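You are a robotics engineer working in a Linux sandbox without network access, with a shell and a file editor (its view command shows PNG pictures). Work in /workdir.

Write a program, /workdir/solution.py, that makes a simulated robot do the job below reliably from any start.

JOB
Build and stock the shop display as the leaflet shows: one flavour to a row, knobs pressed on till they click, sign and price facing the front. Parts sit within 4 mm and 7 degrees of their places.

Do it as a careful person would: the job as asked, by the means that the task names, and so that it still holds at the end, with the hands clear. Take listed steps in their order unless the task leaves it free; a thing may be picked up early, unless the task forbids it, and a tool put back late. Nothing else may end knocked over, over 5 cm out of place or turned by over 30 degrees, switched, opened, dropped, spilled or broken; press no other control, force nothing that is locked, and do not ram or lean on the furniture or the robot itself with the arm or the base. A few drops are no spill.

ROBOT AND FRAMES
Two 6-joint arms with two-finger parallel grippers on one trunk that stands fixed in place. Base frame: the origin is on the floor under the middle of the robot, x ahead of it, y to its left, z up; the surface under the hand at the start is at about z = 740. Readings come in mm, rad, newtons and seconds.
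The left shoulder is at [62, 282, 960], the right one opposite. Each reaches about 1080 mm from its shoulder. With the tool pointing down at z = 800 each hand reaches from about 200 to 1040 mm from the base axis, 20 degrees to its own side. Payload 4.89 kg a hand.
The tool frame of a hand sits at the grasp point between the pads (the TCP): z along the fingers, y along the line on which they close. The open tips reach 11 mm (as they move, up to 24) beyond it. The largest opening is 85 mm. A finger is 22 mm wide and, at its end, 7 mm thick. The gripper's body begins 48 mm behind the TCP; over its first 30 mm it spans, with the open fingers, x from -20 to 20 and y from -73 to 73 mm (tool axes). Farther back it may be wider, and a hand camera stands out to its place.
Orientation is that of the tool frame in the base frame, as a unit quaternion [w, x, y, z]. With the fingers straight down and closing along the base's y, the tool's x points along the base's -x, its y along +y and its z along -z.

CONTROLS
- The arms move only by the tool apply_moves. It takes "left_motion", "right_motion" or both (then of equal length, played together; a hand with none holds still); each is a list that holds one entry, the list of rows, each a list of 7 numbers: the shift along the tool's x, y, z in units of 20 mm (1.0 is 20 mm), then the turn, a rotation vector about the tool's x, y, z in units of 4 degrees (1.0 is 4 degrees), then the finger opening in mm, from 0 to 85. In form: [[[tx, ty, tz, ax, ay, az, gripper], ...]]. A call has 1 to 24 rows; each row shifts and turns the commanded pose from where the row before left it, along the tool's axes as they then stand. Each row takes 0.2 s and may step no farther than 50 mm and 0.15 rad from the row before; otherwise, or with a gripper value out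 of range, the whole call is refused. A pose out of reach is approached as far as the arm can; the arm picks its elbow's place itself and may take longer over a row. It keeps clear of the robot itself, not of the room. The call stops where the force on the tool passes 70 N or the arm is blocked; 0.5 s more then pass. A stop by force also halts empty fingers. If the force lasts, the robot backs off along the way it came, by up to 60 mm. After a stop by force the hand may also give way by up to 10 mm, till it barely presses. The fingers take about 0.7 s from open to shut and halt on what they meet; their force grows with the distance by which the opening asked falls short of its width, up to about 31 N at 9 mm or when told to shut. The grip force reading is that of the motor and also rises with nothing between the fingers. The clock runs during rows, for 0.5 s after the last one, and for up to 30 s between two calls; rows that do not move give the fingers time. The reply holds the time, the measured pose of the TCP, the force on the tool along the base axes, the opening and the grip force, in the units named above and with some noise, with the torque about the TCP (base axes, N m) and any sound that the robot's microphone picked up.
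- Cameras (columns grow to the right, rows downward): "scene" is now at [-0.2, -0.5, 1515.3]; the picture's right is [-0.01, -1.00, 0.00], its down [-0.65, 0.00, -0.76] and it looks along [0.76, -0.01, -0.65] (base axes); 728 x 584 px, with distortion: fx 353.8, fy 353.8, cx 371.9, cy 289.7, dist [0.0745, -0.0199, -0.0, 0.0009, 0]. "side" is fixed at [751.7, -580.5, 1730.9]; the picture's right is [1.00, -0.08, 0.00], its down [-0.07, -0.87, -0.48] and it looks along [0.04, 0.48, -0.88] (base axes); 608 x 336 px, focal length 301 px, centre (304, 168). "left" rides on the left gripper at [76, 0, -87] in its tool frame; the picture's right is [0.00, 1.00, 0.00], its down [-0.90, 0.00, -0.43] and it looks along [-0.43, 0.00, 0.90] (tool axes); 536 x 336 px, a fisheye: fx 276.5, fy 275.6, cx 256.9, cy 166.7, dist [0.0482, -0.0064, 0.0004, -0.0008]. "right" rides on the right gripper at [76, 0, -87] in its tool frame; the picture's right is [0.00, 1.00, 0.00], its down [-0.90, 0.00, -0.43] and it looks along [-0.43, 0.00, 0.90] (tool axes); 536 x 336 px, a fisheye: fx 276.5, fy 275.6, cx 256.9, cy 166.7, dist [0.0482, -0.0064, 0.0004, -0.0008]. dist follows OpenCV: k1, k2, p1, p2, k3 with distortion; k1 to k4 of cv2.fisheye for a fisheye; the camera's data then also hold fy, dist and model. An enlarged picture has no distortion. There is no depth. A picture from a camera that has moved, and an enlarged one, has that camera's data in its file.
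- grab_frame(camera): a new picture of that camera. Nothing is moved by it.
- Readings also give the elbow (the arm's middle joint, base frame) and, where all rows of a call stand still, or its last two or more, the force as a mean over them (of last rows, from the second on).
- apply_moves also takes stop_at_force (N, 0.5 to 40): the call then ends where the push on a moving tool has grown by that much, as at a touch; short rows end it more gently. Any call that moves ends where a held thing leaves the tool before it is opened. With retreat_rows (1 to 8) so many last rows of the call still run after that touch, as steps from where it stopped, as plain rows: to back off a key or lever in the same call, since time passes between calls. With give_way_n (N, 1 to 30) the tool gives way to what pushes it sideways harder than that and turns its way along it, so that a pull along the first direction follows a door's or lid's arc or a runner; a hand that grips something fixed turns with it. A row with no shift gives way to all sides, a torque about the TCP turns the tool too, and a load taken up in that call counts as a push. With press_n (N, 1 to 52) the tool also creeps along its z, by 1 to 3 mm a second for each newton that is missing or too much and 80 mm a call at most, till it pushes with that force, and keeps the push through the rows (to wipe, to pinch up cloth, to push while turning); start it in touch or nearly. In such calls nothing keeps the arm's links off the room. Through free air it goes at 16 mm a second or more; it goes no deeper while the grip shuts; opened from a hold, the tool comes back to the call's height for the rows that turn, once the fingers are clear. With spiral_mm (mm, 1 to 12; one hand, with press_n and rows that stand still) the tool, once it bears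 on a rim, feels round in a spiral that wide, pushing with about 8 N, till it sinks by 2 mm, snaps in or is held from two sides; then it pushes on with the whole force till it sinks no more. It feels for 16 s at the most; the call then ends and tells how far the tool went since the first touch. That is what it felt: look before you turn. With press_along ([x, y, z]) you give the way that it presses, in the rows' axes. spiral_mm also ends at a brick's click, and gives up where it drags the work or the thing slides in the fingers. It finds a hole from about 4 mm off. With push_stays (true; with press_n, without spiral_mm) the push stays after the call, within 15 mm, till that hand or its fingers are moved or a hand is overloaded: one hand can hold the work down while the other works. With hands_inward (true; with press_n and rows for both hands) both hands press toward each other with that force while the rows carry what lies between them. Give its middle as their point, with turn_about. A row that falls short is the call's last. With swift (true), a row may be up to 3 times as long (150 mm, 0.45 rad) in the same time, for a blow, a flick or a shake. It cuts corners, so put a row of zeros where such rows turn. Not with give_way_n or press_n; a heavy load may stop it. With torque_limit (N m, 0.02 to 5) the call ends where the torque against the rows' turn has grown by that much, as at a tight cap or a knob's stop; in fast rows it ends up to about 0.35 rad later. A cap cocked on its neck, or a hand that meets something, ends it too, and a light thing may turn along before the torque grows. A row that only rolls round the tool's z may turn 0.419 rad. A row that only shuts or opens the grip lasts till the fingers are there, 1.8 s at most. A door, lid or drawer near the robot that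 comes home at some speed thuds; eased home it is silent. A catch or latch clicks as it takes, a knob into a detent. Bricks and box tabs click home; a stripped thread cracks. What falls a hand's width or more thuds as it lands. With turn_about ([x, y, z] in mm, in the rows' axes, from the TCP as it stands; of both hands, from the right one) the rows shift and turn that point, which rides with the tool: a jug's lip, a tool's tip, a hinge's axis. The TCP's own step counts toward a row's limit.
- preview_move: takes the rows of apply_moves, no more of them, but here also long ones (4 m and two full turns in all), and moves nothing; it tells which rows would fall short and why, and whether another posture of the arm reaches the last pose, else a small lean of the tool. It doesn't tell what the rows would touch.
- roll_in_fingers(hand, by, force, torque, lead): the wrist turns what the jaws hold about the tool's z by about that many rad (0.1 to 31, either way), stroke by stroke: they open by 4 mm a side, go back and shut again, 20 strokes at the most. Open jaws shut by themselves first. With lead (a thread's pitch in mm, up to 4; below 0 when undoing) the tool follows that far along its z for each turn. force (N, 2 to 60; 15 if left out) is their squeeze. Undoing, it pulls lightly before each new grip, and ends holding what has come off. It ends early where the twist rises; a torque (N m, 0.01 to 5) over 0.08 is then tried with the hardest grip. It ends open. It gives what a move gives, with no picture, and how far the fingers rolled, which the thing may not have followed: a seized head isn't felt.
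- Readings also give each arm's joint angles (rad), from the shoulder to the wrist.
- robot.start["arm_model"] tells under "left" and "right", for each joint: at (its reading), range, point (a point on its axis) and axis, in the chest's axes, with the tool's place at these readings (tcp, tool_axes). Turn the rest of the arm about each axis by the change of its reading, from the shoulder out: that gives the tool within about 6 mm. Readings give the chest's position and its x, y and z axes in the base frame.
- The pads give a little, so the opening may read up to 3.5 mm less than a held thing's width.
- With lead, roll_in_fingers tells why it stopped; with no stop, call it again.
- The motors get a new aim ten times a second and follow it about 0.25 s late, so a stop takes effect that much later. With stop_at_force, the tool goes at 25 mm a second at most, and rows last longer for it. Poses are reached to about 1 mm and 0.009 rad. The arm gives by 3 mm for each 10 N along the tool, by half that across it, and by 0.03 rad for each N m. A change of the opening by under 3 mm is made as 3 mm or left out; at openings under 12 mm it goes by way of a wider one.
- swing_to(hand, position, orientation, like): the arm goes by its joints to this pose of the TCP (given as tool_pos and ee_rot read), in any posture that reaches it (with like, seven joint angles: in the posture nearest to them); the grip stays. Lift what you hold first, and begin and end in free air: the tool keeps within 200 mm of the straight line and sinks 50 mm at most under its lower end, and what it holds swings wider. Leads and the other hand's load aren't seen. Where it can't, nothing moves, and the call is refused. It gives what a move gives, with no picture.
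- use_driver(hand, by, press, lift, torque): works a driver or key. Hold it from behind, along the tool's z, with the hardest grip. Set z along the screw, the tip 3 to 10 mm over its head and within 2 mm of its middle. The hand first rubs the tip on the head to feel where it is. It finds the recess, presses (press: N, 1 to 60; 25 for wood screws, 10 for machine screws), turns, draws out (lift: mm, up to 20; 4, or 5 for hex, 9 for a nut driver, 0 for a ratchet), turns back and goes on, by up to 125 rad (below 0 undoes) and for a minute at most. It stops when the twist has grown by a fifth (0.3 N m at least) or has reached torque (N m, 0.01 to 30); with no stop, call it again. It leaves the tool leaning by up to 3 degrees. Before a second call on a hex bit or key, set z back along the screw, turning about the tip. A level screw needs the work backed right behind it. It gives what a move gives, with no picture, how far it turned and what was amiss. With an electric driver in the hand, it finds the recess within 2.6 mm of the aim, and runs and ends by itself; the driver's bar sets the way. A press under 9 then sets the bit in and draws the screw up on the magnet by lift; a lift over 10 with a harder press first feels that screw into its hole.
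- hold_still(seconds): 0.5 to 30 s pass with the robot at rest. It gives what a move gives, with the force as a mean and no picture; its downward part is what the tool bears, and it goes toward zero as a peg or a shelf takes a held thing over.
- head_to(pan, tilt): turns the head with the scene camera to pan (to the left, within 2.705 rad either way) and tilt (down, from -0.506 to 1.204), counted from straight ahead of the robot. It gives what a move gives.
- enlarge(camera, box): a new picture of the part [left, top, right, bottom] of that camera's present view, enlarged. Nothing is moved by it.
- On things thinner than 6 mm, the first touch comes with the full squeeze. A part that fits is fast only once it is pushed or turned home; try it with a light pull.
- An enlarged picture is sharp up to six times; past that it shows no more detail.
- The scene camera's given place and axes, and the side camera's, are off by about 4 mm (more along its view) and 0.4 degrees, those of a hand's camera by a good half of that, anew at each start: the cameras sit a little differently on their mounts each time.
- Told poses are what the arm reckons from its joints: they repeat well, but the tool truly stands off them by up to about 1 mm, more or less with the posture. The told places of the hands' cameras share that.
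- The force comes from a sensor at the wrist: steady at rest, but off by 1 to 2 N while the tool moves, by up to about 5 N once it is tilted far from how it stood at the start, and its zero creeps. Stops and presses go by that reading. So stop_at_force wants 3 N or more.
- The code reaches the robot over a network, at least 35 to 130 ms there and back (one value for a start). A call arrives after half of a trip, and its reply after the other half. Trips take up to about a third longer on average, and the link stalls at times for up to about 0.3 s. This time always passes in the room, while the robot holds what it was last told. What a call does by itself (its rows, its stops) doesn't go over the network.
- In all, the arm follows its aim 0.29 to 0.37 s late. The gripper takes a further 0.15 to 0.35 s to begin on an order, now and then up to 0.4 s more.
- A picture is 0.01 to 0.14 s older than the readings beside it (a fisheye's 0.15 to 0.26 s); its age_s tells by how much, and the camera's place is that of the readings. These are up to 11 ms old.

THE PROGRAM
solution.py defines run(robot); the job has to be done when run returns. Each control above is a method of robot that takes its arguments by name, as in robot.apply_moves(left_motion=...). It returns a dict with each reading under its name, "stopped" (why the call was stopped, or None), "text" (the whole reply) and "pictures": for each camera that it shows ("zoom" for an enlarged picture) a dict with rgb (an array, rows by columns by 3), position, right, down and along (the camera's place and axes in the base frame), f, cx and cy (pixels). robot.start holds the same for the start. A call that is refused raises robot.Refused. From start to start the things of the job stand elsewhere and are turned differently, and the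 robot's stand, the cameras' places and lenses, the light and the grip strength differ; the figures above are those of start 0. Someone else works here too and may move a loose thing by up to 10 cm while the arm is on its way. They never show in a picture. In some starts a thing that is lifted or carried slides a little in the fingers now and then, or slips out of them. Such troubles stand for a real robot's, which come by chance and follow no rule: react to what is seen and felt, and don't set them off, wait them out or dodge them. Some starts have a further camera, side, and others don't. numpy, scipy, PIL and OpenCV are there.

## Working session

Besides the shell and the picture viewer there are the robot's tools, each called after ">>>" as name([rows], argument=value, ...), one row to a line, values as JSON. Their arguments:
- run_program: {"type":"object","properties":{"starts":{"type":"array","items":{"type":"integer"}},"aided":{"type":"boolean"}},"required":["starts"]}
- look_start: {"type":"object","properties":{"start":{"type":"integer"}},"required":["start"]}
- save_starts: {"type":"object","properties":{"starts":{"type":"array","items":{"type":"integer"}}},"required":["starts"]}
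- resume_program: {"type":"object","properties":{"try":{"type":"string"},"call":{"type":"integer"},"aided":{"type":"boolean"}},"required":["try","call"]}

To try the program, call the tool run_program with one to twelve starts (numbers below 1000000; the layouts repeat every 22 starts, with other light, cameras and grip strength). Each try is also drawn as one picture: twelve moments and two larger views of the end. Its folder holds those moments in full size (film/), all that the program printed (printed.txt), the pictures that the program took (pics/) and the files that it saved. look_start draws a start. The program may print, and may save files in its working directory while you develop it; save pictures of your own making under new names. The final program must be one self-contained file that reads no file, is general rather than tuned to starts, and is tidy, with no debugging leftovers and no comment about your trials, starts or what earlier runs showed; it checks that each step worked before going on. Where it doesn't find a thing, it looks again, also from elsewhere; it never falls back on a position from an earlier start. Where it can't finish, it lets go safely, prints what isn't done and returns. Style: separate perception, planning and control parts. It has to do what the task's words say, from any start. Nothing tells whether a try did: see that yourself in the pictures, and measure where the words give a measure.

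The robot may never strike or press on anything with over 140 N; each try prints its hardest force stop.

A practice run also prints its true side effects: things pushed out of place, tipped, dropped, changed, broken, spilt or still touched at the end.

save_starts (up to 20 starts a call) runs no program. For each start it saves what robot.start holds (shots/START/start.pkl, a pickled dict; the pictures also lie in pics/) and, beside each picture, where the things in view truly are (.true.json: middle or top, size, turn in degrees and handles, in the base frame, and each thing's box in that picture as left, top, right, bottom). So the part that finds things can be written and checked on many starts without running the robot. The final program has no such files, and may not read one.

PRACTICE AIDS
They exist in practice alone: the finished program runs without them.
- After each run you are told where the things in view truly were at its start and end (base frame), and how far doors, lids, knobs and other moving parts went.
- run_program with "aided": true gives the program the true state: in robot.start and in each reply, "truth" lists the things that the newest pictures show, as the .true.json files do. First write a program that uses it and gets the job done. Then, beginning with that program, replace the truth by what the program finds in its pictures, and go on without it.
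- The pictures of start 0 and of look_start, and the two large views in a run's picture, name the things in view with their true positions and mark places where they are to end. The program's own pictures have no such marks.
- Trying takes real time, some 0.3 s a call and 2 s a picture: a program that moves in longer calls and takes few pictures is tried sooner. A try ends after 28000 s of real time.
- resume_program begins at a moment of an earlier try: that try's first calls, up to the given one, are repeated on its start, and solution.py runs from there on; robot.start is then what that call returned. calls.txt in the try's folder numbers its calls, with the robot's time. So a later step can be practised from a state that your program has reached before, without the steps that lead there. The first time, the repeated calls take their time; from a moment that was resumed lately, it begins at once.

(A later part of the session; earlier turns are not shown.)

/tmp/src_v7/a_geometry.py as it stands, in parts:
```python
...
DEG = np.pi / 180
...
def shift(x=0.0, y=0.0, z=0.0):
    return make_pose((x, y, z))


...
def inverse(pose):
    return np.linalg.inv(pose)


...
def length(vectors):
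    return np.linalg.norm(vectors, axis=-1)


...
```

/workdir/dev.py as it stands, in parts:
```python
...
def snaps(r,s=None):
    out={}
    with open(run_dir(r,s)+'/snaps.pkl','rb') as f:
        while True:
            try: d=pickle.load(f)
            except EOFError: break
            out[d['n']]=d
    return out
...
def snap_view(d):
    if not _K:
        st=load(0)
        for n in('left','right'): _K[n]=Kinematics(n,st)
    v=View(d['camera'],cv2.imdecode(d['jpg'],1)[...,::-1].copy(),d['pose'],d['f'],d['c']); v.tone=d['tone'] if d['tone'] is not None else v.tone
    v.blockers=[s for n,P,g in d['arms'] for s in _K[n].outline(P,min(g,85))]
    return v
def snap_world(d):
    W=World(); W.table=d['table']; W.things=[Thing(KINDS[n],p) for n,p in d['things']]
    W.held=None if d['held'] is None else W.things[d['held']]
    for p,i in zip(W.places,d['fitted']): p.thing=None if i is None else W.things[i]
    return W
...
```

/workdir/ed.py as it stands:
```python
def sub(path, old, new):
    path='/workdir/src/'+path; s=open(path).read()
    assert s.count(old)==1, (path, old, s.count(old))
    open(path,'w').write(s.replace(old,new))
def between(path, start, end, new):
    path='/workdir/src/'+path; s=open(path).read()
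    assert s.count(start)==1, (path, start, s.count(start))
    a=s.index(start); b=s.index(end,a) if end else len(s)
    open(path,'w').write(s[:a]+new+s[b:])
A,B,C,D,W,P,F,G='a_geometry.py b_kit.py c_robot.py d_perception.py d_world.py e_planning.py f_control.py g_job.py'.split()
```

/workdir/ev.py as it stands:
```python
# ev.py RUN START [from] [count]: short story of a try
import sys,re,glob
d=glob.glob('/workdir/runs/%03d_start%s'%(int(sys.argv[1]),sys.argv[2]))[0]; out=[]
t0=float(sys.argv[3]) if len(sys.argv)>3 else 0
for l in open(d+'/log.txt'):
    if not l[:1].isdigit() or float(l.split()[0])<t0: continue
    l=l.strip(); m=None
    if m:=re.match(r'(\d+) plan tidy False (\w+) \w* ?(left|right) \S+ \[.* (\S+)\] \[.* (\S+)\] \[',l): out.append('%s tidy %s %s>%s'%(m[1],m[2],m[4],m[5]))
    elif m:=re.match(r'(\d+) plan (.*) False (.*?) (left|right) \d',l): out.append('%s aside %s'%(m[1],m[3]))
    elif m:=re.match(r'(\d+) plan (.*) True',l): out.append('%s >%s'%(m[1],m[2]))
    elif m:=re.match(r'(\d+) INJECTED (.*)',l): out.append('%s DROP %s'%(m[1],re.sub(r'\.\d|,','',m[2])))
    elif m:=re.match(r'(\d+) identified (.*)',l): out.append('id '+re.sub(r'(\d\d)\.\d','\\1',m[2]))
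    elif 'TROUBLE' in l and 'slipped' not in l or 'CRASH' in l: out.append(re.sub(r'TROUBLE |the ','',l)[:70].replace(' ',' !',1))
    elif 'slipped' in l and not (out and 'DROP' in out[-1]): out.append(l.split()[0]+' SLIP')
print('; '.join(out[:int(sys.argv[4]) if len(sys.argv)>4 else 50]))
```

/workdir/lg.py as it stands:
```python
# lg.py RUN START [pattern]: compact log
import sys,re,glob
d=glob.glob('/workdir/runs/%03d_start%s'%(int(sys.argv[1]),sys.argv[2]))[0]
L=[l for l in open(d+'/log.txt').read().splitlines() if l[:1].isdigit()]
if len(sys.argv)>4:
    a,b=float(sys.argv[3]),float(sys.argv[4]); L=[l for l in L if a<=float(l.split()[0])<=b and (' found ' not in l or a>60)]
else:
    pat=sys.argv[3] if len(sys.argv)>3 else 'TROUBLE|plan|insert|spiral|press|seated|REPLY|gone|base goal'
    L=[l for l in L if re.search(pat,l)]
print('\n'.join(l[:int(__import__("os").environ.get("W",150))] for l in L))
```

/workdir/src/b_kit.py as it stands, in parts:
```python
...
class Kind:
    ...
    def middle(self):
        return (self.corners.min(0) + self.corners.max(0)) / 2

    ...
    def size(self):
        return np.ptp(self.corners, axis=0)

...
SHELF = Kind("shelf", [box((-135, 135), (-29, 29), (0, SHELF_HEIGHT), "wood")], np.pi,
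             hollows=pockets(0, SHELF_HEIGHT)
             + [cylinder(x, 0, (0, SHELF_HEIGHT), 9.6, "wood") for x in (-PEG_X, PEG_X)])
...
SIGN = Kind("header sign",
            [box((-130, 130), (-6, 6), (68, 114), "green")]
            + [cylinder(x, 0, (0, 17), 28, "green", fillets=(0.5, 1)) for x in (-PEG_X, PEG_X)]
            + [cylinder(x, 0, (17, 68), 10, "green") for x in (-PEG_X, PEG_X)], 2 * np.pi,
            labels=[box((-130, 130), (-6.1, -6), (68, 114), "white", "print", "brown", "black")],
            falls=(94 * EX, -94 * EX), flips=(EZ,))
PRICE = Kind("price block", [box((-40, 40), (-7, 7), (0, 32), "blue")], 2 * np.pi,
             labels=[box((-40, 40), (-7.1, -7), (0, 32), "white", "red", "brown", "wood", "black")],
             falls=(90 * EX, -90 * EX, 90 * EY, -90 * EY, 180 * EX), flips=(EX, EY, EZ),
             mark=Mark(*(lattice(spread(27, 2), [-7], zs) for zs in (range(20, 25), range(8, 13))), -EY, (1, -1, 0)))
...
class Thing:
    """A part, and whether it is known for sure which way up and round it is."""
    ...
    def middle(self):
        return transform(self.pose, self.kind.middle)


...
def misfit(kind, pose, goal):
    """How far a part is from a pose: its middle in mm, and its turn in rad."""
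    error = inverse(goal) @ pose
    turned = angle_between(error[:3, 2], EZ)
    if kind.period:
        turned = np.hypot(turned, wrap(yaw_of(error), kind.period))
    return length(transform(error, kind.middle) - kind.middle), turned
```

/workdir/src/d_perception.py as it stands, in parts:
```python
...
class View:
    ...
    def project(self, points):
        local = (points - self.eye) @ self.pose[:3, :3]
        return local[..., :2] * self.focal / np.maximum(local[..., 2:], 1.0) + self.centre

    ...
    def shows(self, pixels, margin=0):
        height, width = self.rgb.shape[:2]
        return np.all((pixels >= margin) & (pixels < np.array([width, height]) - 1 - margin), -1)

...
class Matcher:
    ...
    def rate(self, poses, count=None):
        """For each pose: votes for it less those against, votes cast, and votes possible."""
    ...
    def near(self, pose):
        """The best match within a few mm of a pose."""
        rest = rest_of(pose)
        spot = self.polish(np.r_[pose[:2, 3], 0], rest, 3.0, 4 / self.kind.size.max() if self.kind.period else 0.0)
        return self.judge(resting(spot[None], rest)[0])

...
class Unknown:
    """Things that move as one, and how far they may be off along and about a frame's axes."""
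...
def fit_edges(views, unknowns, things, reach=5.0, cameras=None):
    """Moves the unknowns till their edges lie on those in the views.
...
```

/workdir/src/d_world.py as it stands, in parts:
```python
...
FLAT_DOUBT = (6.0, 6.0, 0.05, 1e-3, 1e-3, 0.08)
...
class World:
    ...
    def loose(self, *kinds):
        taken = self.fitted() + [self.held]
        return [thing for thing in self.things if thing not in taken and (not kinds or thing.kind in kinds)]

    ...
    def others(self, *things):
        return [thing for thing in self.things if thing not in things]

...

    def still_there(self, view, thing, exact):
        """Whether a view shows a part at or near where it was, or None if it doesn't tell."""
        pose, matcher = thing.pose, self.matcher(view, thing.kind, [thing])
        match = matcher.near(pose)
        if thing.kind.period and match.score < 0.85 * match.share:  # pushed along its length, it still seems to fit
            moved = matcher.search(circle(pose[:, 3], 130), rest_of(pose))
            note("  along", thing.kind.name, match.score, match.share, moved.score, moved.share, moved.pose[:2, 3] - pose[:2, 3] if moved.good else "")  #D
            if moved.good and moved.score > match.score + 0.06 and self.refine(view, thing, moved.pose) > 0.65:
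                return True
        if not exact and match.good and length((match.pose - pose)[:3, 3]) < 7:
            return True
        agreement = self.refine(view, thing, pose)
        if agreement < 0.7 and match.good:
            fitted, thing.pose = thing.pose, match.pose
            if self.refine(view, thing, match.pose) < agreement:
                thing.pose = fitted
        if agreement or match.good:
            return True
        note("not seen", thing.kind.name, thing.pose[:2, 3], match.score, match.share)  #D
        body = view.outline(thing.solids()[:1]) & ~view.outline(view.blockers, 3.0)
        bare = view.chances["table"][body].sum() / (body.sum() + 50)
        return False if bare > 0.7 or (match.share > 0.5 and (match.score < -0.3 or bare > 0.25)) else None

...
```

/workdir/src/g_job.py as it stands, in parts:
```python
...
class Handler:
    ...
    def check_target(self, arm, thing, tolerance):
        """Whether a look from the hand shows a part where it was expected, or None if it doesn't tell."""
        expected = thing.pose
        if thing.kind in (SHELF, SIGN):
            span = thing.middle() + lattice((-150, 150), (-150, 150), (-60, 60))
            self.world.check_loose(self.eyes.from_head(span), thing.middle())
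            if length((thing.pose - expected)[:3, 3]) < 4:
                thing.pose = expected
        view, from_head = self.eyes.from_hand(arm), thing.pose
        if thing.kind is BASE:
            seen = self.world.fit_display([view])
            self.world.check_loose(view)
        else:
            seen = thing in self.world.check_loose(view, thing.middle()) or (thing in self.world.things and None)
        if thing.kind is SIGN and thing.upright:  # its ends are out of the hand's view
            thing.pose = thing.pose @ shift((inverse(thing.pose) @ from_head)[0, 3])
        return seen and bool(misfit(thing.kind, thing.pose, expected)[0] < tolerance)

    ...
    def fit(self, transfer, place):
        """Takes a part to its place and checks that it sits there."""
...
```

>>> run_program(starts=[239,241,242,244,246,247,248,249,250,251,252,253])

```text
start 239: the program ran to its end; ended at 1599 s after 782 calls; force stops 0; side effects: show price is still touched; picture: runs/027_start239/film.png
truly, at the start (base frame, mm): display base middle [842.0, -148.0, 756.0], turned -84.0 degrees; short post middle [1021.0, -493.0, 764.0], turned -157.0 degrees; short post middle [891.0, -588.0, 764.0], turned 92.0 degrees; display shelf middle [675.0, -471.0, 746.0], turned -101.0 degrees; tall post middle [894.0, -389.0, 781.0], turned -14.0 degrees; tall post middle [1083.0, -510.0, 781.0], turned -103.0 degrees; display shelf middle [792.0, -572.0, 746.0], turned 91.0 degrees; header sign middle [952.0, -443.0, 797.0], turned -90.0 degrees; price block middle [810.0, 200.0, 756.0], turned 63.0 degrees; spiral cracker tub middle [895.0, 163.0, 766.0], turned 127.0 degrees; spiral cracker tub middle [750.0, 90.0, 766.0], turned -71.0 degrees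; spiral cracker tub middle [657.0, -87.0, 766.0], turned 114.0 degrees; macaroni tub middle [718.0, 312.0, 766.0], turned -64.0 degrees; macaroni tub middle [700.0, 225.0, 766.0], turned 6.0 degrees; macaroni tub middle [863.0, 375.0, 766.0], turned 163.0 degrees; cheese stick tub middle [983.0, 89.0, 766.0], turned 120.0 degrees
truly, at the end (base frame, mm): display base middle [753.0, -91.0, 756.0], turned -85.0 degrees; short post middle [779.0, -206.0, 784.0], turned -162.0 degrees; short post middle [757.0, 28.0, 784.0], turned 157.0 degrees; display shelf middle [768.0, -89.0, 792.0], turned 95.0 degrees; tall post middle [822.0, 35.0, 801.0], turned 21.0 degrees; tall post middle [845.0, -200.0, 801.0], turned 14.0 degrees; display shelf middle [834.0, -82.0, 826.0], turned -84.0 degrees; header sign middle [834.0, -82.0, 889.0], turned -84.0 degrees; price block middle [833.0, -273.0, 1072.0], turned -4.0 degrees; spiral cracker tub middle [695.0, -27.0, 778.0], turned 111.0 degrees; spiral cracker tub middle [703.0, -96.0, 778.0], turned -126.0 degrees; spiral cracker tub middle [710.0, -163.0, 778.0], turned 160.0 degrees; macaroni tub middle [768.0, -89.0, 816.0], turned -89.0 degrees; macaroni tub middle [775.0, -157.0, 816.0], turned -39.0 degrees; macaroni tub middle [762.0, -22.0, 816.0], turned 128.0 degrees; cheese stick tub middle [840.0, -150.0, 850.0], turned 105.0 degrees
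Not done: price block not in its place (last trouble: no free way for the right arm)

start 241: the program ran to its end; ended at 1166 s after 594 calls; force stops 0; side effects: show sign is still touched; picture: runs/027_start241/film.png
truly, at the start (base frame, mm): display base middle [863.0, -3.0, 756.0], turned -94.0 degrees; short post middle [859.0, -388.0, 764.0], turned 19.0 degrees; short post middle [976.0, -463.0, 764.0], turned -35.0 degrees; display shelf middle [674.0, -320.0, 746.0], turned -97.0 degrees; tall post middle [1068.0, -292.0, 781.0], turned 156.0 degrees; tall post middle [886.0, -214.0, 781.0], turned 100.0 degrees; display shelf middle [781.0, -322.0, 746.0], turned -89.0 degrees; header sign middle [949.0, -298.0, 797.0], turned -99.0 degrees; price block middle [677.0, 57.0, 756.0], turned -4.0 degrees; spiral cracker tub middle [846.0, 187.0, 766.0], turned 101.0 degrees; spiral cracker tub middle [907.0, 346.0, 766.0], turned 127.0 degrees; spiral cracker tub middle [761.0, 192.0, 766.0], turned -164.0 degrees; macaroni tub middle [1045.0, 387.0, 766.0], turned -40.0 degrees; macaroni tub middle [731.0, 503.0, 766.0], turned 100.0 degrees; macaroni tub middle [693.0, 386.0, 766.0], turned 1.0 degrees; cheese stick tub middle [812.0, 274.0, 766.0], turned -19.0 degrees
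truly, at the end (base frame, mm): display base middle [744.0, -33.0, 756.0], turned -93.0 degrees; short post middle [765.0, 85.0, 784.0], turned 55.0 degrees; short post middle [754.0, -151.0, 784.0], turned -15.0 degrees; display shelf middle [825.0, -37.0, 826.0], turned -93.0 degrees; tall post middle [819.0, -155.0, 801.0], turned 113.0 degrees; tall post middle [831.0, 81.0, 801.0], turned 128.0 degrees; display shelf middle [759.0, -33.0, 792.0], turned 87.0 degrees; header sign middle [864.0, -323.0, 1103.0], turned -6.0 degrees; price block middle [647.0, -29.0, 772.0], turned -94.0 degrees; spiral cracker tub middle [693.0, -30.0, 778.0], turned 78.0 degrees; spiral cracker tub middle [696.0, 38.0, 778.0], turned 94.0 degrees; spiral cracker tub middle [690.0, -98.0, 778.0], turned -167.0 degrees; macaroni tub middle [759.0, -33.0, 816.0], turned -84.0 degrees; macaroni tub middle [764.0, 35.0, 816.0], turned 47.0 degrees; macaroni tub middle [755.0, -101.0, 816.0], turned -22.0 degrees; cheese stick tub middle [824.0, -37.0, 850.0], turned -72.0 degrees
Not done: header sign not in its place (last trouble: no free way for the right arm)

start 242: the program ran to its end; ended at 1277 s after 669 calls; force stops 0; side effects: show sign is still touched; picture: runs/027_start242/film.png
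truly, at the start (base frame, mm): display base middle [860.0, -65.0, 756.0], turned -93.0 degrees; short post middle [609.0, -262.0, 764.0], turned -99.0 degrees; short post middle [1018.0, -171.0, 764.0], turned -148.0 degrees; display shelf middle [680.0, -355.0, 746.0], turned -89.0 degrees; tall post middle [869.0, -440.0, 781.0], turned 147.0 degrees; tall post middle [891.0, -366.0, 781.0], turned -108.0 degrees; display shelf middle [776.0, -361.0, 746.0], turned -86.0 degrees; header sign middle [947.0, -375.0, 797.0], turned -92.0 degrees; price block middle [669.0, -16.0, 756.0], turned 70.0 degrees; spiral cracker tub middle [888.0, 437.0, 766.0], turned 31.0 degrees; spiral cracker tub middle [613.0, 275.0, 766.0], turned 61.0 degrees; spiral cracker tub middle [831.0, 184.0, 766.0], turned 97.0 degrees; macaroni tub middle [792.0, 319.0, 766.0], turned -37.0 degrees; macaroni tub middle [713.0, 450.0, 766.0], turned 62.0 degrees; macaroni tub middle [970.0, 218.0, 766.0], turned -119.0 degrees; cheese stick tub middle [959.0, 129.0, 766.0], turned 70.0 degrees
truly, at the end (base frame, mm): display base middle [761.0, -67.0, 756.0], turned -93.0 degrees; short post middle [769.0, -185.0, 784.0], turned 143.0 degrees; short post middle [783.0, 51.0, 784.0], turned -133.0 degrees; display shelf middle [843.0, -71.0, 826.0], turned 87.0 degrees; tall post middle [835.0, -189.0, 801.0], turned 153.0 degrees; tall post middle [849.0, 47.0, 801.0], turned -72.0 degrees; display shelf middle [776.0, -67.0, 792.0], turned 86.0 degrees; header sign middle [887.0, -364.0, 1117.0], turned -6.0 degrees; price block middle [664.0, -61.0, 768.0], turned -93.0 degrees; spiral cracker tub middle [714.0, 4.0, 778.0], turned 47.0 degrees; spiral cracker tub middle [709.0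, -63.0, 778.0], turned 28.0 degrees; spiral cracker tub middle [706.0, -131.0, 778.0], turned 92.0 degrees; macaroni tub middle [776.0, -68.0, 816.0], turned -11.0 degrees; macaroni tub middle [781.0, 1.0, 816.0], turned 18.0 degrees; macaroni tub middle [771.0, -135.0, 816.0], turned -142.0 degrees; cheese stick tub middle [838.0, -139.0, 850.0], turned 57.0 degrees
Not done: header sign not in its place (last trouble: no free way for the right arm)

start 244: the program ran to its end; ended at 1166 s after 633 calls; force stops 0; side effects: none; picture: runs/027_start244/film.png
truly, at the start (base frame, mm): display base middle [840.0, -150.0, 756.0], turned -90.0 degrees; short post middle [832.0, -339.0, 764.0], turned -147.0 degrees; short post middle [1085.0, -369.0, 764.0], turned -118.0 degrees; display shelf middle [679.0, -480.0, 746.0], turned -91.0 degrees; tall post middle [882.0, -396.0, 781.0], turned -79.0 degrees; tall post middle [600.0, -411.0, 781.0], turned 80.0 degrees; display shelf middle [817.0, -586.0, 746.0], turned -113.0 degrees; header sign middle [950.0, -461.0, 797.0], turned -84.0 degrees; price block middle [678.0, -134.0, 756.0], turned -85.0 degrees; spiral cracker tub middle [933.0, 58.0, 766.0], turned -47.0 degrees; spiral cracker tub middle [940.0, 150.0, 766.0], turned -56.0 degrees; spiral cracker tub middle [668.0, -34.0, 766.0], turned 158.0 degrees; macaroni tub middle [794.0, 239.0, 766.0], turned 89.0 degrees; macaroni tub middle [701.0, 357.0, 766.0], turned 77.0 degrees; macaroni tub middle [901.0, 284.0, 766.0], turned 45.0 degrees; cheese stick tub middle [672.0, 78.0, 766.0], turned 164.0 degrees
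truly, at the end (base frame, mm): display base middle [666.0, -152.0, 755.0], turned -90.0 degrees; short post middle [682.0, -35.0, 784.0], turned -98.0 degrees; short post middle [681.0, -270.0, 784.0], turned 90.0 degrees; display shelf middle [682.0, -152.0, 791.0], turned 90.0 degrees; tall post middle [747.0, -35.0, 801.0], turned -50.0 degrees; tall post middle [747.0, -270.0, 801.0], turned 91.0 degrees; display shelf middle [747.0, -153.0, 826.0], turned -90.0 degrees; header sign middle [906.0, -180.0, 803.0], turned -13.0 degrees; price block middle [569.0, -152.0, 766.0], turned -90.0 degrees; spiral cracker tub middle [614.0, -152.0, 776.0], turned -66.0 degrees; spiral cracker tub middle [615.0, -85.0, 776.0], turned -16.0 degrees; spiral cracker tub middle [615.0, -220.0, 776.0], turned 154.0 degrees; macaroni tub middle [682.0, -219.0, 815.0], turned 71.0 degrees; macaroni tub middle [682.0, -85.0, 815.0], turned 25.0 degrees; macaroni tub middle [682.0, -151.0, 815.0], turned 75.0 degrees; cheese stick tub middle [747.0, -153.0, 850.0], turned -176.0 degrees
Not done: header sign not in its place (last trouble: no free way for the right arm)

start 246: the program ran to its end; ended at 1120 s after 562 calls; force stops 0; side effects: none; picture: runs/027_start246/film.png
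truly, at the start (base frame, mm): display base middle [851.0, -55.0, 756.0], turned -90.0 degrees; short post middle [642.0, -58.0, 764.0], turned 66.0 degrees; short post middle [1048.0, -385.0, 764.0], turned -154.0 degrees; display shelf middle [665.0, -363.0, 746.0], turned -94.0 degrees; tall post middle [919.0, -260.0, 781.0], turned -59.0 degrees; tall post middle [870.0, -382.0, 781.0], turned 120.0 degrees; display shelf middle [787.0, -350.0, 746.0], turned -90.0 degrees; header sign middle [967.0, -376.0, 797.0], turned -89.0 degrees; price block middle [621.0, 114.0, 756.0], turned -116.0 degrees; spiral cracker tub middle [876.0, 310.0, 766.0], turned 169.0 degrees; spiral cracker tub middle [720.0, 307.0, 766.0], turned -5.0 degrees; spiral cracker tub middle [802.0, 168.0, 766.0], turned -114.0 degrees; macaroni tub middle [693.0, 91.0, 766.0], turned 176.0 degrees; macaroni tub middle [973.0, 345.0, 766.0], turned -43.0 degrees; macaroni tub middle [718.0, 202.0, 766.0], turned -117.0 degrees; cheese stick tub middle [919.0, 227.0, 766.0], turned 134.0 degrees
truly, at the end (base frame, mm): display base middle [753.0, -57.0, 756.0], turned -90.0 degrees; short post middle [768.0, 61.0, 784.0], turned 75.0 degrees; short post middle [768.0, -176.0, 784.0], turned -143.0 degrees; display shelf middle [834.0, -58.0, 826.0], turned 90.0 degrees; tall post middle [834.0, 60.0, 801.0], turned -30.0 degrees; tall post middle [833.0, -176.0, 801.0], turned 139.0 degrees; display shelf middle [768.0, -58.0, 792.0], turned 90.0 degrees; header sign middle [833.0, -58.0, 889.0], turned -90.0 degrees; price block middle [655.0, -57.0, 768.0], turned -90.0 degrees; spiral cracker tub middle [702.0, 11.0, 778.0], turned 139.0 degrees; spiral cracker tub middle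 [701.0, -58.0, 778.0], turned 25.0 degrees; spiral cracker tub middle [701.0, -125.0, 778.0], turned -113.0 degrees; macaroni tub middle [767.0, 10.0, 816.0], turned 166.0 degrees; macaroni tub middle [769.0, -58.0, 816.0], turned -73.0 degrees; macaroni tub middle [768.0, -126.0, 816.0], turned -117.0 degrees; cheese stick tub middle [833.0, -126.0, 850.0], turned 104.0 degrees
The display is built and stocked.

start 247: the program ran to its end; ended at 1047 s after 556 calls; force stops 0; side effects: none; picture: runs/027_start247/film.png
truly, at the start (base frame, mm): display base middle [877.0, -136.0, 756.0], turned -94.0 degrees; short post middle [626.0, -331.0, 764.0], turned -163.0 degrees; short post middle [870.0, -377.0, 764.0], turned -157.0 degrees; display shelf middle [686.0, -489.0, 746.0], turned -90.0 degrees; tall post middle [870.0, -452.0, 781.0], turned -164.0 degrees; tall post middle [784.0, -696.0, 781.0], turned 10.0 degrees; display shelf middle [771.0, -461.0, 746.0], turned -91.0 degrees; header sign middle [1037.0, -457.0, 797.0], turned -85.0 degrees; price block middle [659.0, -158.0, 756.0], turned -168.0 degrees; spiral cracker tub middle [973.0, 116.0, 766.0], turned 38.0 degrees; spiral cracker tub middle [657.0, 366.0, 766.0], turned -127.0 degrees; spiral cracker tub middle [819.0, 65.0, 766.0], turned -127.0 degrees; macaroni tub middle [855.0, 217.0, 766.0], turned 75.0 degrees; macaroni tub middle [683.0, 132.0, 766.0], turned -58.0 degrees; macaroni tub middle [664.0, 257.0, 766.0], turned 134.0 degrees; cheese stick tub middle [708.0, 19.0, 766.0], turned -88.0 degrees
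truly, at the end (base frame, mm): display base middle [740.0, -105.0, 756.0], turned -94.0 degrees; short post middle [764.0, 11.0, 784.0], turned -137.0 degrees; short post middle [747.0, -224.0, 784.0], turned -142.0 degrees; display shelf middle [821.0, -112.0, 826.0], turned 86.0 degrees; tall post middle [830.0, 6.0, 801.0], turned -88.0 degrees; tall post middle [812.0, -229.0, 801.0], turned 47.0 degrees; display shelf middle [755.0, -107.0, 792.0], turned 86.0 degrees; header sign middle [820.0, -111.0, 889.0], turned -94.0 degrees; price block middle [643.0, -99.0, 768.0], turned -94.0 degrees; spiral cracker tub middle [689.0, -102.0, 778.0], turned 85.0 degrees; spiral cracker tub middle [694.0, -34.0, 778.0], turned -170.0 degrees; spiral cracker tub middle [684.0, -169.0, 778.0], turned -61.0 degrees; macaroni tub middle [756.0, -107.0, 816.0], turned 101.0 degrees; macaroni tub middle [751.0, -174.0, 816.0], turned -82.0 degrees; macaroni tub middle [761.0, -39.0, 816.0], turned 100.0 degrees; cheese stick tub middle [815.0, -180.0, 850.0], turned -103.0 degrees
The display is built and stocked.

start 248: the program ran to its end; ended at 1851 s after 836 calls; force stops 0; side effects: show sign on the floor; picture: runs/027_start248/film.png
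truly, at the start (base frame, mm): display base middle [870.0, -9.0, 756.0], turned -85.0 degrees; short post middle [1075.0, -279.0, 764.0], turned 17.0 degrees; short post middle [669.0, -270.0, 764.0], turned 137.0 degrees; display shelf middle [731.0, -327.0, 746.0], turned -90.0 degrees; tall post middle [930.0, -471.0, 781.0], turned -114.0 degrees; tall post middle [961.0, -327.0, 781.0], turned 178.0 degrees; display shelf middle [847.0, -313.0, 746.0], turned -95.0 degrees; header sign middle [1006.0, -356.0, 797.0], turned -89.0 degrees; price block middle [689.0, 135.0, 756.0], turned 72.0 degrees; spiral cracker tub middle [808.0, 206.0, 766.0], turned -164.0 degrees; spiral cracker tub middle [714.0, 440.0, 766.0], turned -55.0 degrees; spiral cracker tub middle [1066.0, 352.0, 766.0], turned 81.0 degrees; macaroni tub middle [966.0, 362.0, 766.0], turned -30.0 degrees; macaroni tub middle [869.0, 406.0, 766.0], turned 57.0 degrees; macaroni tub middle [719.0, 269.0, 766.0], turned 129.0 degrees; cheese stick tub middle [929.0, 229.0, 766.0], turned 170.0 degrees
truly, at the end (base frame, mm): display base middle [778.0, -22.0, 756.0], turned -88.0 degrees; short post middle [796.0, -139.0, 784.0], turned 22.0 degrees; short post middle [789.0, 97.0, 784.0], turned 170.0 degrees; display shelf middle [859.0, -20.0, 826.0], turned 92.0 degrees; tall post middle [862.0, -138.0, 801.0], turned -94.0 degrees; tall post middle [855.0, 99.0, 801.0], turned -150.0 degrees; display shelf middle [793.0, -21.0, 792.0], turned -88.0 degrees; header sign middle [1195.0, -947.0, 11.0], turned 106.0 degrees; price block middle [680.0, -24.0, 768.0], turned -88.0 degrees; spiral cracker tub middle [728.0, -91.0, 778.0], turned -162.0 degrees; spiral cracker tub middle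 [726.0, -24.0, 778.0], turned -33.0 degrees; spiral cracker tub middle [724.0, 46.0, 778.0], turned 53.0 degrees; macaroni tub middle [792.0, -22.0, 816.0], turned 3.0 degrees; macaroni tub middle [791.0, 47.0, 816.0], turned 19.0 degrees; macaroni tub middle [795.0, -89.0, 816.0], turned 121.0 degrees; cheese stick tub middle [860.0, -87.0, 850.0], turned 143.0 degrees
Not done: header sign not in its place (last trouble: no header sign is to be found)

start 249: the program ran to its end; ended at 1013 s after 512 calls; force stops 0; side effects: none; picture: runs/027_start249/film.png
truly, at the start (base frame, mm): display base middle [840.0, -150.0, 756.0], turned -90.0 degrees; short post middle [886.0, -572.0, 764.0], turned -87.0 degrees; short post middle [804.0, -374.0, 764.0], turned 63.0 degrees; display shelf middle [658.0, -495.0, 746.0], turned -85.0 degrees; tall post middle [1021.0, -359.0, 781.0], turned -50.0 degrees; tall post middle [1107.0, -414.0, 781.0], turned -19.0 degrees; display shelf middle [807.0, -565.0, 746.0], turned -92.0 degrees; header sign middle [948.0, -485.0, 797.0], turned -94.0 degrees; price block middle [671.0, -125.0, 756.0], turned 120.0 degrees; spiral cracker tub middle [855.0, 139.0, 766.0], turned -40.0 degrees; spiral cracker tub middle [674.0, -20.0, 766.0], turned -78.0 degrees; spiral cracker tub middle [944.0, 68.0, 766.0], turned -82.0 degrees; macaroni tub middle [894.0, 261.0, 766.0], turned -100.0 degrees; macaroni tub middle [660.0, 125.0, 766.0], turned 25.0 degrees; macaroni tub middle [734.0, 348.0, 766.0], turned 128.0 degrees; cheese stick tub middle [1052.0, 225.0, 766.0], turned 96.0 degrees
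truly, at the end (base frame, mm): display base middle [760.0, -63.0, 756.0], turned -91.0 degrees; short post middle [774.0, -181.0, 784.0], turned -57.0 degrees; short post middle [777.0, 55.0, 784.0], turned 101.0 degrees; display shelf middle [775.0, -63.0, 792.0], turned 89.0 degrees; tall post middle [842.0, 54.0, 801.0], turned 18.0 degrees; tall post middle [839.0, -182.0, 801.0], turned 90.0 degrees; display shelf middle [842.0, -63.0, 826.0], turned 89.0 degrees; header sign middle [841.0, -63.0, 889.0], turned -91.0 degrees; price block middle [664.0, -61.0, 768.0], turned -91.0 degrees; spiral cracker tub middle [708.0, -62.0, 778.0], turned 38.0 degrees; spiral cracker tub middle [708.0, -130.0, 778.0], turned -89.0 degrees; spiral cracker tub middle [709.0, 6.0, 778.0], turned -34.0 degrees; macaroni tub middle [774.0, -62.0, 816.0], turned -132.0 degrees; macaroni tub middle [775.0, -131.0, 816.0], turned 23.0 degrees; macaroni tub middle [776.0, 5.0, 816.0], turned 147.0 degrees; cheese stick tub middle [841.0, -62.0, 850.0], turned 44.0 degrees
The display is built and stocked.

start 250: the program ran to its end; ended at 1204 s after 622 calls; force stops 0; side effects: none; picture: runs/027_start250/film.png
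truly, at the start (base frame, mm): display base middle [881.0, -46.0, 756.0], turned -91.0 degrees; short post middle [673.0, 18.0, 764.0], turned 33.0 degrees; short post middle [837.0, -250.0, 764.0], turned -155.0 degrees; display shelf middle [670.0, -348.0, 746.0], turned -93.0 degrees; tall post middle [891.0, -501.0, 781.0], turned -13.0 degrees; tall post middle [917.0, -311.0, 781.0], turned 89.0 degrees; display shelf middle [767.0, -366.0, 746.0], turned -94.0 degrees; header sign middle [1029.0, -359.0, 797.0], turned -122.0 degrees; price block middle [717.0, 89.0, 756.0], turned -90.0 degrees; spiral cracker tub middle [1034.0, 332.0, 766.0], turned 10.0 degrees; spiral cracker tub middle [637.0, 319.0, 766.0], turned 97.0 degrees; spiral cracker tub middle [814.0, 216.0, 766.0], turned -97.0 degrees; macaroni tub middle [938.0, 244.0, 766.0], turned -174.0 degrees; macaroni tub middle [822.0, 465.0, 766.0], turned 42.0 degrees; macaroni tub middle [690.0, 199.0, 766.0], turned -134.0 degrees; cheese stick tub middle [902.0, 159.0, 766.0], turned -147.0 degrees
truly, at the end (base frame, mm): display base middle [771.0, -60.0, 756.0], turned -91.0 degrees; short post middle [788.0, 58.0, 784.0], turned 43.0 degrees; short post middle [784.0, -178.0, 784.0], turned -165.0 degrees; display shelf middle [853.0, -62.0, 826.0], turned 89.0 degrees; tall post middle [850.0, -179.0, 801.0], turned 6.0 degrees; tall post middle [854.0, 57.0, 801.0], turned 108.0 degrees; display shelf middle [786.0, -60.0, 792.0], turned 89.0 degrees; header sign middle [852.0, -61.0, 889.0], turned -91.0 degrees; price block middle [674.0, -58.0, 768.0], turned -91.0 degrees; spiral cracker tub middle [720.0, 10.0, 778.0], turned -23.0 degrees; spiral cracker tub middle [720.0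, -59.0, 778.0], turned 128.0 degrees; spiral cracker tub middle [719.0, -126.0, 778.0], turned -99.0 degrees; macaroni tub middle [785.0, -61.0, 816.0], turned -143.0 degrees; macaroni tub middle [787.0, 7.0, 816.0], turned -1.0 degrees; macaroni tub middle [784.0, -129.0, 816.0], turned -145.0 degrees; cheese stick tub middle [850.0, -129.0, 850.0], turned -168.0 degrees
The display is built and stocked.

start 251: the program ran to its end; ended at 1151 s after 613 calls; force stops 0; side effects: show sign is still touched; picture: runs/027_start251/film.png
truly, at the start (base frame, mm): display base middle [846.0, -97.0, 756.0], turned -86.0 degrees; short post middle [1000.0, -545.0, 764.0], turned -119.0 degrees; short post middle [858.0, -378.0, 764.0], turned 107.0 degrees; display shelf middle [672.0, -454.0, 746.0], turned -81.0 degrees; tall post middle [1043.0, -416.0, 781.0], turned -128.0 degrees; tall post middle [853.0, -298.0, 781.0], turned -77.0 degrees; display shelf middle [773.0, -416.0, 746.0], turned -93.0 degrees; header sign middle [929.0, -449.0, 797.0], turned -92.0 degrees; price block middle [663.0, -90.0, 756.0], turned -14.0 degrees; spiral cracker tub middle [1005.0, 164.0, 766.0], turned -178.0 degrees; spiral cracker tub middle [885.0, 208.0, 766.0], turned -139.0 degrees; spiral cracker tub middle [807.0, 121.0, 766.0], turned 20.0 degrees; macaroni tub middle [664.0, 378.0, 766.0], turned 100.0 degrees; macaroni tub middle [681.0, 198.0, 766.0], turned -79.0 degrees; macaroni tub middle [623.0, 102.0, 766.0], turned -113.0 degrees; cheese stick tub middle [797.0, 274.0, 766.0], turned 130.0 degrees
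truly, at the end (base frame, mm): display base middle [720.0, -82.0, 756.0], turned -100.0 degrees; short post middle [715.0, -201.0, 784.0], turned -109.0 degrees; short post middle [756.0, 31.0, 784.0], turned 127.0 degrees; display shelf middle [801.0, -96.0, 826.0], turned 80.0 degrees; tall post middle [780.0, -212.0, 801.0], turned -38.0 degrees; tall post middle [820.0, 20.0, 801.0], turned -67.0 degrees; display shelf middle [736.0, -85.0, 792.0], turned 80.0 degrees; header sign middle [885.0, -270.0, 1113.0], turned -1.0 degrees; price block middle [626.0, -66.0, 768.0], turned -100.0 degrees; spiral cracker tub middle [682.0, -6.0, 778.0], turned 152.0 degrees; spiral cracker tub middle [671.0, -74.0, 778.0], turned 140.0 degrees; spiral cracker tub middle [659.0, -141.0, 778.0], turned 41.0 degrees; macaroni tub middle [748.0, -19.0, 816.0], turned 51.0 degrees; macaroni tub middle [737.0, -86.0, 816.0], turned -107.0 degrees; macaroni tub middle [726.0, -152.0, 816.0], turned -122.0 degrees; cheese stick tub middle [801.0, -96.0, 850.0], turned 61.0 degrees
Not done: header sign not in its place (last trouble: no free way for the right arm)

start 252: the program ran to its end; ended at 1114 s after 588 calls; force stops 0; side effects: none; picture: runs/027_start252/film.png
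truly, at the start (base frame, mm): display base middle [823.0, -124.0, 756.0], turned -89.0 degrees; short post middle [1085.0, -361.0, 764.0], turned -101.0 degrees; short post middle [1066.0, -307.0, 764.0], turned -3.0 degrees; display shelf middle [677.0, -497.0, 746.0], turned -89.0 degrees; tall post middle [855.0, -678.0, 781.0], turned 89.0 degrees; tall post middle [991.0, -214.0, 781.0], turned -154.0 degrees; display shelf middle [868.0, -458.0, 746.0], turned -84.0 degrees; header sign middle [960.0, -437.0, 797.0], turned -90.0 degrees; price block middle [653.0, -43.0, 756.0], turned -156.0 degrees; spiral cracker tub middle [755.0, 384.0, 766.0], turned -32.0 degrees; spiral cracker tub middle [717.0, 261.0, 766.0], turned -99.0 degrees; spiral cracker tub middle [646.0, 155.0, 766.0], turned 117.0 degrees; macaroni tub middle [981.0, 181.0, 766.0], turned 145.0 degrees; macaroni tub middle [630.0, 266.0, 766.0], turned 164.0 degrees; macaroni tub middle [886.0, 182.0, 766.0], turned -124.0 degrees; cheese stick tub middle [910.0, 91.0, 766.0], turned -26.0 degrees
truly, at the end (base frame, mm): display base middle [753.0, -82.0, 756.0], turned -89.0 degrees; short post middle [767.0, 36.0, 784.0], turned 87.0 degrees; short post middle [769.0, -200.0, 784.0], turned -23.0 degrees; display shelf middle [834.0, -81.0, 826.0], turned 91.0 degrees; tall post middle [835.0, -199.0, 801.0], turned 129.0 degrees; tall post middle [833.0, 37.0, 801.0], turned -145.0 degrees; display shelf middle [768.0, -82.0, 792.0], turned 91.0 degrees; header sign middle [834.0, -80.0, 889.0], turned -89.0 degrees; price block middle [656.0, -82.0, 768.0], turned -89.0 degrees; spiral cracker tub middle [701.0, -14.0, 778.0], turned -72.0 degrees; spiral cracker tub middle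 [702.0, -82.0, 778.0], turned -129.0 degrees; spiral cracker tub middle [702.0, -150.0, 778.0], turned 87.0 degrees; macaroni tub middle [767.0, -83.0, 816.0], turned -175.0 degrees; macaroni tub middle [767.0, -14.0, 816.0], turned 154.0 degrees; macaroni tub middle [767.0, -150.0, 816.0], turned -133.0 degrees; cheese stick tub middle [834.0, -148.0, 850.0], turned -56.0 degrees
The display is built and stocked.

start 253: the program ran to its end; ended at 1066 s after 555 calls; force stops 0; side effects: show price is still touched; picture: runs/027_start253/film.png
truly, at the start (base frame, mm): display base middle [879.0, -45.0, 756.0], turned -88.0 degrees; short post middle [884.0, -257.0, 764.0], turned 164.0 degrees; short post middle [836.0, -269.0, 764.0], turned -101.0 degrees; display shelf middle [666.0, -459.0, 746.0], turned -94.0 degrees; tall post middle [889.0, -394.0, 781.0], turned -74.0 degrees; tall post middle [862.0, -340.0, 781.0], turned -64.0 degrees; display shelf middle [770.0, -374.0, 746.0], turned -91.0 degrees; header sign middle [969.0, -334.0, 797.0], turned -102.0 degrees; price block middle [694.0, 35.0, 756.0], turned -31.0 degrees; spiral cracker tub middle [879.0, 470.0, 766.0], turned -65.0 degrees; spiral cracker tub middle [646.0, 434.0, 766.0], turned -9.0 degrees; spiral cracker tub middle [981.0, 206.0, 766.0], turned 90.0 degrees; macaroni tub middle [911.0, 143.0, 766.0], turned 89.0 degrees; macaroni tub middle [848.0, 241.0, 766.0], turned 71.0 degrees; macaroni tub middle [752.0, 426.0, 766.0], turned -23.0 degrees; cheese stick tub middle [1020.0, 332.0, 766.0], turned 141.0 degrees
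truly, at the end (base frame, mm): display base middle [740.0, -31.0, 756.0], turned -89.0 degrees; short post middle [757.0, -148.0, 784.0], turned 175.0 degrees; short post middle [753.0, 87.0, 784.0], turned -70.0 degrees; display shelf middle [821.0, -29.0, 826.0], turned 91.0 degrees; tall post middle [822.0, -148.0, 801.0], turned -54.0 degrees; tall post middle [819.0, 89.0, 801.0], turned -34.0 degrees; display shelf middle [754.0, -31.0, 792.0], turned 91.0 degrees; header sign middle [969.0, -334.0, 797.0], turned -102.0 degrees; price block middle [835.0, 328.0, 1159.0], turned -172.0 degrees; spiral cracker tub middle [687.0, 36.0, 778.0], turned -108.0 degrees; spiral cracker tub middle [688.0, -32.0, 778.0], turned 11.0 degrees; spiral cracker tub middle [689.0, -99.0, 778.0], turned 91.0 degrees; macaroni tub middle [756.0, -99.0, 816.0], turned 90.0 degrees; macaroni tub middle [754.0, -30.0, 816.0], turned 42.0 degrees; macaroni tub middle [753.0, 37.0, 816.0], turned -72.0 degrees; cheese stick tub middle [819.0, 40.0, 850.0], turned 91.0 degrees
Not done: price block not in its place, header sign not in its place (last trouble: no free way for the left arm)
```

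```bash
cd /workdir && for s in 239 241 242 244 248 251 253; do echo "== $s"; python3 ev.py 27 $s 900 14; done; ls runs | grep -c 026
```

```text
== 239
922 >left brown tub; 966 >price block; 1009 !price block is not seen in fingers; 1028 >price block; 1107 >header sign; 1194 tidy price 1.0>1.0; 1227 !price block has moved; 1227 tidy price 1.0>1.0; 1264 >price block; 1329 tidy price 1.0>1.0; 1360 !price block has moved; 1395 tidy price 1.0>1.0; 1428 !price block has moved; 1464 tidy price 1.0>1.0
== 241
926 >header sign; 966 !no free way for right arm; 970 !no free way for right arm; 976 !no free way for right arm; 982 !no free way for right arm; 988 !no free way for right arm; 994 !no free way for right arm; 1001 !no free way for right arm; 1007 !no free way for right arm; 1014 !no free way for right arm; 1020 !no free way for right arm; 1026 !no free way for right arm; 1033 !no free way for right arm; 1039 !no free way for right arm
== 242
916 >middle brown tub; 955 >left brown tub; 988 >price block; 1035 >header sign; 1074 !no free way for right arm; 1078 !no free way for right arm; 1083 !no free way for right arm; 1089 !no free way for right arm; 1095 !no free way for right arm; 1100 !no free way for right arm; 1107 !no free way for right arm; 1114 !no free way for right arm; 1120 !no free way for right arm; 1128 !no free way for right arm
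== 244
934 >left red tub; 970 >right brown tub; 1011 >middle brown tub; 1051 >left brown tub; 1084 >price block; 1122 >header sign; 1159 !right arm stopped: stopped in row 1 (right hand): held thing left; 1159 >header sign; 1159 !no free way for right arm; 1161 !no free way for right arm; 1162 !no free way for right arm; 1164 !no free way for right arm; 1166 !no free way for right arm; 1166 !no free way for right arm
== 248
930 >left brown tub; 977 >price block; 1028 >header sign; 1070 !fingers missed header sign; id None [858 -19 889]; id None [1148 -130 754]; id None [827 125 754]; id None [1172 -113 754]; id None [1084 -111 782]; id None [1248 270 754]; 1278 !no header sign is to be found; id None [858 -19 889]; id None [1146 -130 754]; id None [1171 -114 754]
== 251
912 >header sign; 950 !no free way for right arm; 954 !no free way for right arm; 959 !no free way for right arm; 965 !no free way for right arm; 970 !no free way for right arm; 977 !no free way for right arm; 983 !no free way for right arm; 990 !no free way for right arm; 996 !no free way for right arm; 1002 !no free way for right arm; 1009 !no free way for right arm; 1015 !no free way for right arm; 1022 !no free way for right arm
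== 253
915 >price block; 949 !no free way for left arm; 953 !no free way for left arm; 956 !no free way for left arm; 960 !no free way for left arm; 963 !no free way for left arm; 967 !no free way for left arm; 970 !no free way for left arm; 974 !no free way for left arm; 977 !no free way for left arm; 980 !no free way for left arm; 984 !no free way for left arm; 987 !no free way for left arm; 991 !no free way for left arm
0
```

```bash
cd /workdir && python3 lg.py 27 241 1030 1130 | grep -v "  seat" | head -70
```

```text
1031 adrift [-0.9 -0.1 11.0] [0.1 0.2 -0.0]
1033 TROUBLE no free way for the right arm 
1038 adrift [-0.8 -0.4 10.5] [-0.1 0.4 0.0]
1039 TROUBLE no free way for the right arm 
1044 adrift [-0.4 0.4 11.5] [0.1 0.2 0.3]
1046 TROUBLE no free way for the right arm 
1051 adrift [-0.7 -0.3 11.1] [0.0 0.6 0.1]
1052 TROUBLE no free way for the right arm 
1058 adrift [-1.0 -0.3 11.3] [0.1 0.3 -0.0]
1060 TROUBLE no free way for the right arm 
1065 adrift [-0.7 1.0 11.3] [0.0 0.3 -0.1]
1066 adrift [-0.9 -0.2 5.9] [0.0 0.2 0.0]
1066 TROUBLE no free way for the right arm 
1072 TROUBLE no free way for the right arm 
1077 adrift [-0.9 -0.3 10.9] [0.0 0.3 0.0]
1078 adrift [-0.8 0.1 6.4] [0.1 0.2 -0.0]
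1078 TROUBLE no free way for the right arm 
1084 TROUBLE no free way for the right arm 
1088 adrift [-1.0 0.0 10.8] [0.0 0.5 0.0]
1089 adrift [-1.1 0.3 6.1] [0.0 0.1 0.0]
1089 TROUBLE no free way for the right arm 
1095 adrift [-0.8 0.0 6.2] [0.1 0.1 -0.0]
1096 TROUBLE no free way for the right arm 
1102 adrift [-0.3 -0.4 10.2] [-0.1 0.6 0.0]
1103 adrift [-0.8 0.2 5.3] [0.1 0.1 -0.0]
1103 TROUBLE no free way for the right arm 
1108 adrift [-0.9 -0.1 6.5] [0.0 0.1 0.0]
1109 TROUBLE no free way for the right arm 
1115 adrift [-1.4 -0.1 10.5] [0.0 0.2 0.3]
1116 adrift [-0.6 0.9 7.1] [0.1 0.3 0.0]
1116 TROUBLE no free way for the right arm 
1121 adrift [-0.4 -0.5 4.8] [-0.1 0.3 0.0]
1122 TROUBLE no free way for the right arm 
1128 adrift [-0.8 -0.1 10.4] [0.1 0.1 -0.0]
1129 adrift [-0.9 0.1 6.2] [0.0 0.2 0.0]
1129 TROUBLE no free way for the right arm 
```

```bash
cd /workdir && python3 lg.py 27 241 926 972 | head -70 | cut -c1-150; python3 lg.py 27 253 930 953 | head -50 | cut -c1-150
```

```text
926 pic 485 left
926 display [-0.3 -0.2 0.0] 0.85 778
926   fit price block 0.82 120 [0.3 -0.4 0.0 0.0 0.0 -0.8]
926   fit price block 0.92 118 [3.9 0.1 2.5 0.9 -5.4 -1.1]
926   fit price block 0.71 124 [-1.0 -2.3 7.7 -3.2 -2.2 -1.0]
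926   fit price block 0.72 133 [-2.7 -1.4 9.6 -1.4 -1.1 -0.9]
926   fit price block 0.91 122 [3.5 -0.2 3.1 0.4 -1.8 -1.1]
926   fit price block 0.69 126 [-3.2 -1.8 10.3 -2.3 -0.7 -0.8]
926   fit price block 0.92 110 [-2.0 -1.1 8.7 -0.8 -1.6 -0.9]
926   fit price block 0.91 122 [3.5 -0.6 3.2 -0.3 -1.7 -1.1]
926 seated price block 0.56 0.52 [0.6 -0.1 -0.0]
926 plan header sign True header sign right 2.40 [87.0 0.2 15.8]
938 pic 489 scene
938 pic 490 right
938   along header sign 0.51 0.75 0.33 0.36 
940 settle 0 [0.3 -0.3 0.2]
943 pic 493 scene
943 pic 494 right
943   along header sign 0.36 0.71 0.49 0.53 [-14.8 -94.2]
962 settle 1 [-36.5 -14.3 -0.7]
964 adrift [-20.6 -53.4 7.1] [18.0 1.8 84.6]
964 gripped header sign 12.00 [23.9 -24.6 -5.8]
966 TROUBLE no free way for the right arm 
969 adrift [3.8 -1.1 27.7] [0.0 0.2 0.0]
970 adrift [0.1 -0.2 10.6] [0.0 0.6 0.0]
970 TROUBLE no free way for the right arm 
944 settle 1 [-1.3 -1.1 0.8]
946 adrift [-2.2 2.2 -2.6] [0.7 0.2 -5.6]
946 gripped price block 13.90 [1.7 -3.5 0.8]
949 TROUBLE no free way for the left arm 
953 TROUBLE no free way for the left arm 
```

```bash
cd /workdir && cat > /tmp/e5.py <<'EOF'
from ed import *
between(W,"    def still_there(","        if not exact and match.good",'''    def check_lengthwise(self, matcher, thing):
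        """Corrects the pose of a long part that was pushed along its length, where its sides still seem to fit."""
        poses = np.array([thing.pose @ shift(x) for x in range(-110, 111, 5)])
        best = matcher.near(poses[np.argmax(matcher.rate(poses)[0])])
        if best.good and misfit(thing.kind, best.pose, thing.pose)[0] > 8:
            here, there = (Unknown([Thing(thing.kind, pose)], pose, FLAT_DOUBT) for pose in (thing.pose, best.pose))
            for unknown in (here, there):
                fit_edges([matcher.view], [unknown], self.others(thing), 4.0)
            note("  along", thing.kind.name, (inverse(thing.pose) @ best.pose)[:2, 3], here.agreement, here.count, there.agreement, there.count)  #D
            if there.agreement > max(here.agreement + 0.15, 0.7) and there.count > 0.8 * here.count:
                thing.pose = there.things[0].pose

    def still_there(self, view, thing, exact):
        """Whether a view shows a part at or near where it was, or None if it doesn't tell."""
        matcher = self.matcher(view, thing.kind, [thing])
        if thing.kind.period:
            self.check_lengthwise(matcher, thing)
        pose, match = thing.pose, matcher.near(thing.pose)
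''')
sub(G,"        return seen and bool(misfit(thing.kind, thing.pose, expected)[0] < tolerance)",
"""        distance, angle = misfit(thing.kind, thing.pose, expected)
        return seen and bool(distance < tolerance and angle < 12 * DEG)""")
EOF
python3 /tmp/e5.py; cat > exp/moved.py <<'EOF'
from dev import *
log=[]
def note(*a): log.append(a)
import dev; dev.note=note
for d in sorted(glob.glob('/workdir/runs/02[%s]_start*'%sys.argv[1])):
    r,s=int(d.split('/')[-1][:3]),d.split('start')[-1]
    if not os.path.exists(d+'/snaps.pkl'): continue
    S=snaps(r,s); tests=0
    for n,e in S.items():
        if n<30 or e['table'] is None: continue
        W=snap_world(e); v=None
        tool=min((a[1] for a in e['arms']),key=lambda p:p[2,3])
        for t in W.loose(SHELF,SIGN,PRICE):
            if length((t.middle()-tool[:3,3])[:2])>110+t.kind.size[0]/2 or tool[2,3]>1000: continue
            v=v or snap_view(e)
            if not v.shows(v.project(t.middle())): continue
            p=t.pose; log.clear(); W.check_lengthwise(W.matcher(v,t.kind,[t]),t); tests+=1
            if t.pose is not p: print(r,s,n,e['camera'],t.kind.name,(inverse(p)@t.pose)[:2,3].round(),np.round(log[-1][3:],2),flush=True)
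    print('done',r,s,tests,end='; ',flush=True)
EOF
(timeout 560 python3 exp/moved.py 57 > /tmp/m1.txt 2>&1 &  timeout 560 python3 exp/moved.py 34 > /tmp/m2.txt 2>&1; wait); cat /tmp/m1.txt /tmp/m2.txt | sed 's/done [0-9]* [0-9]* [0-9]*; //g'; cat /tmp/m1.txt /tmp/m2.txt | grep -o "done [0-9]* [0-9]* [0-9]*" | awk '{n++; t+=$4} END {print n,t}'
```

```text
25 240 473 right header sign [80.  0.] [ 0.81 85.    0.97 77.  ]
25 242 173 right shelf [-39. -17.] [2.00e-01 2.32e+02 1.00e+00 2.27e+02]
25 242 175 right shelf [-48.  -5.] [  0.25 237.     1.   221.  ]
25 242 259 right shelf [36. -1.] [  0.63 230.     1.   221.  ]
25 242 261 right shelf [35. -0.] [  0.62 232.     1.   232.  ]
25 242 264 right shelf [42.  0.] [  0.7 164.    1.  163. ]
23 218 311 right header sign [ -1. -12.] [  0.34 291.     0.94 294.  ]
23 218 334 left header sign [ -1. -12.] [  0.56 299.     0.98 286.  ]
23 218 375 left header sign [ -1. -12.] [  0.52 243.     0.96 239.  ]
23 218 502 scene header sign [ -2. -12.] [  0.33 305.     0.94 277.  ]
23 220 553 scene header sign [-10.   1.] [  0.46 328.     0.81 335.  ]
23 220 568 scene header sign [-11.   1.] [  0.45 328.     0.81 339.  ]
23 220 582 scene header sign [-9.  1.] [  0.46 328.     0.8  335.  ]
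46 2983
```

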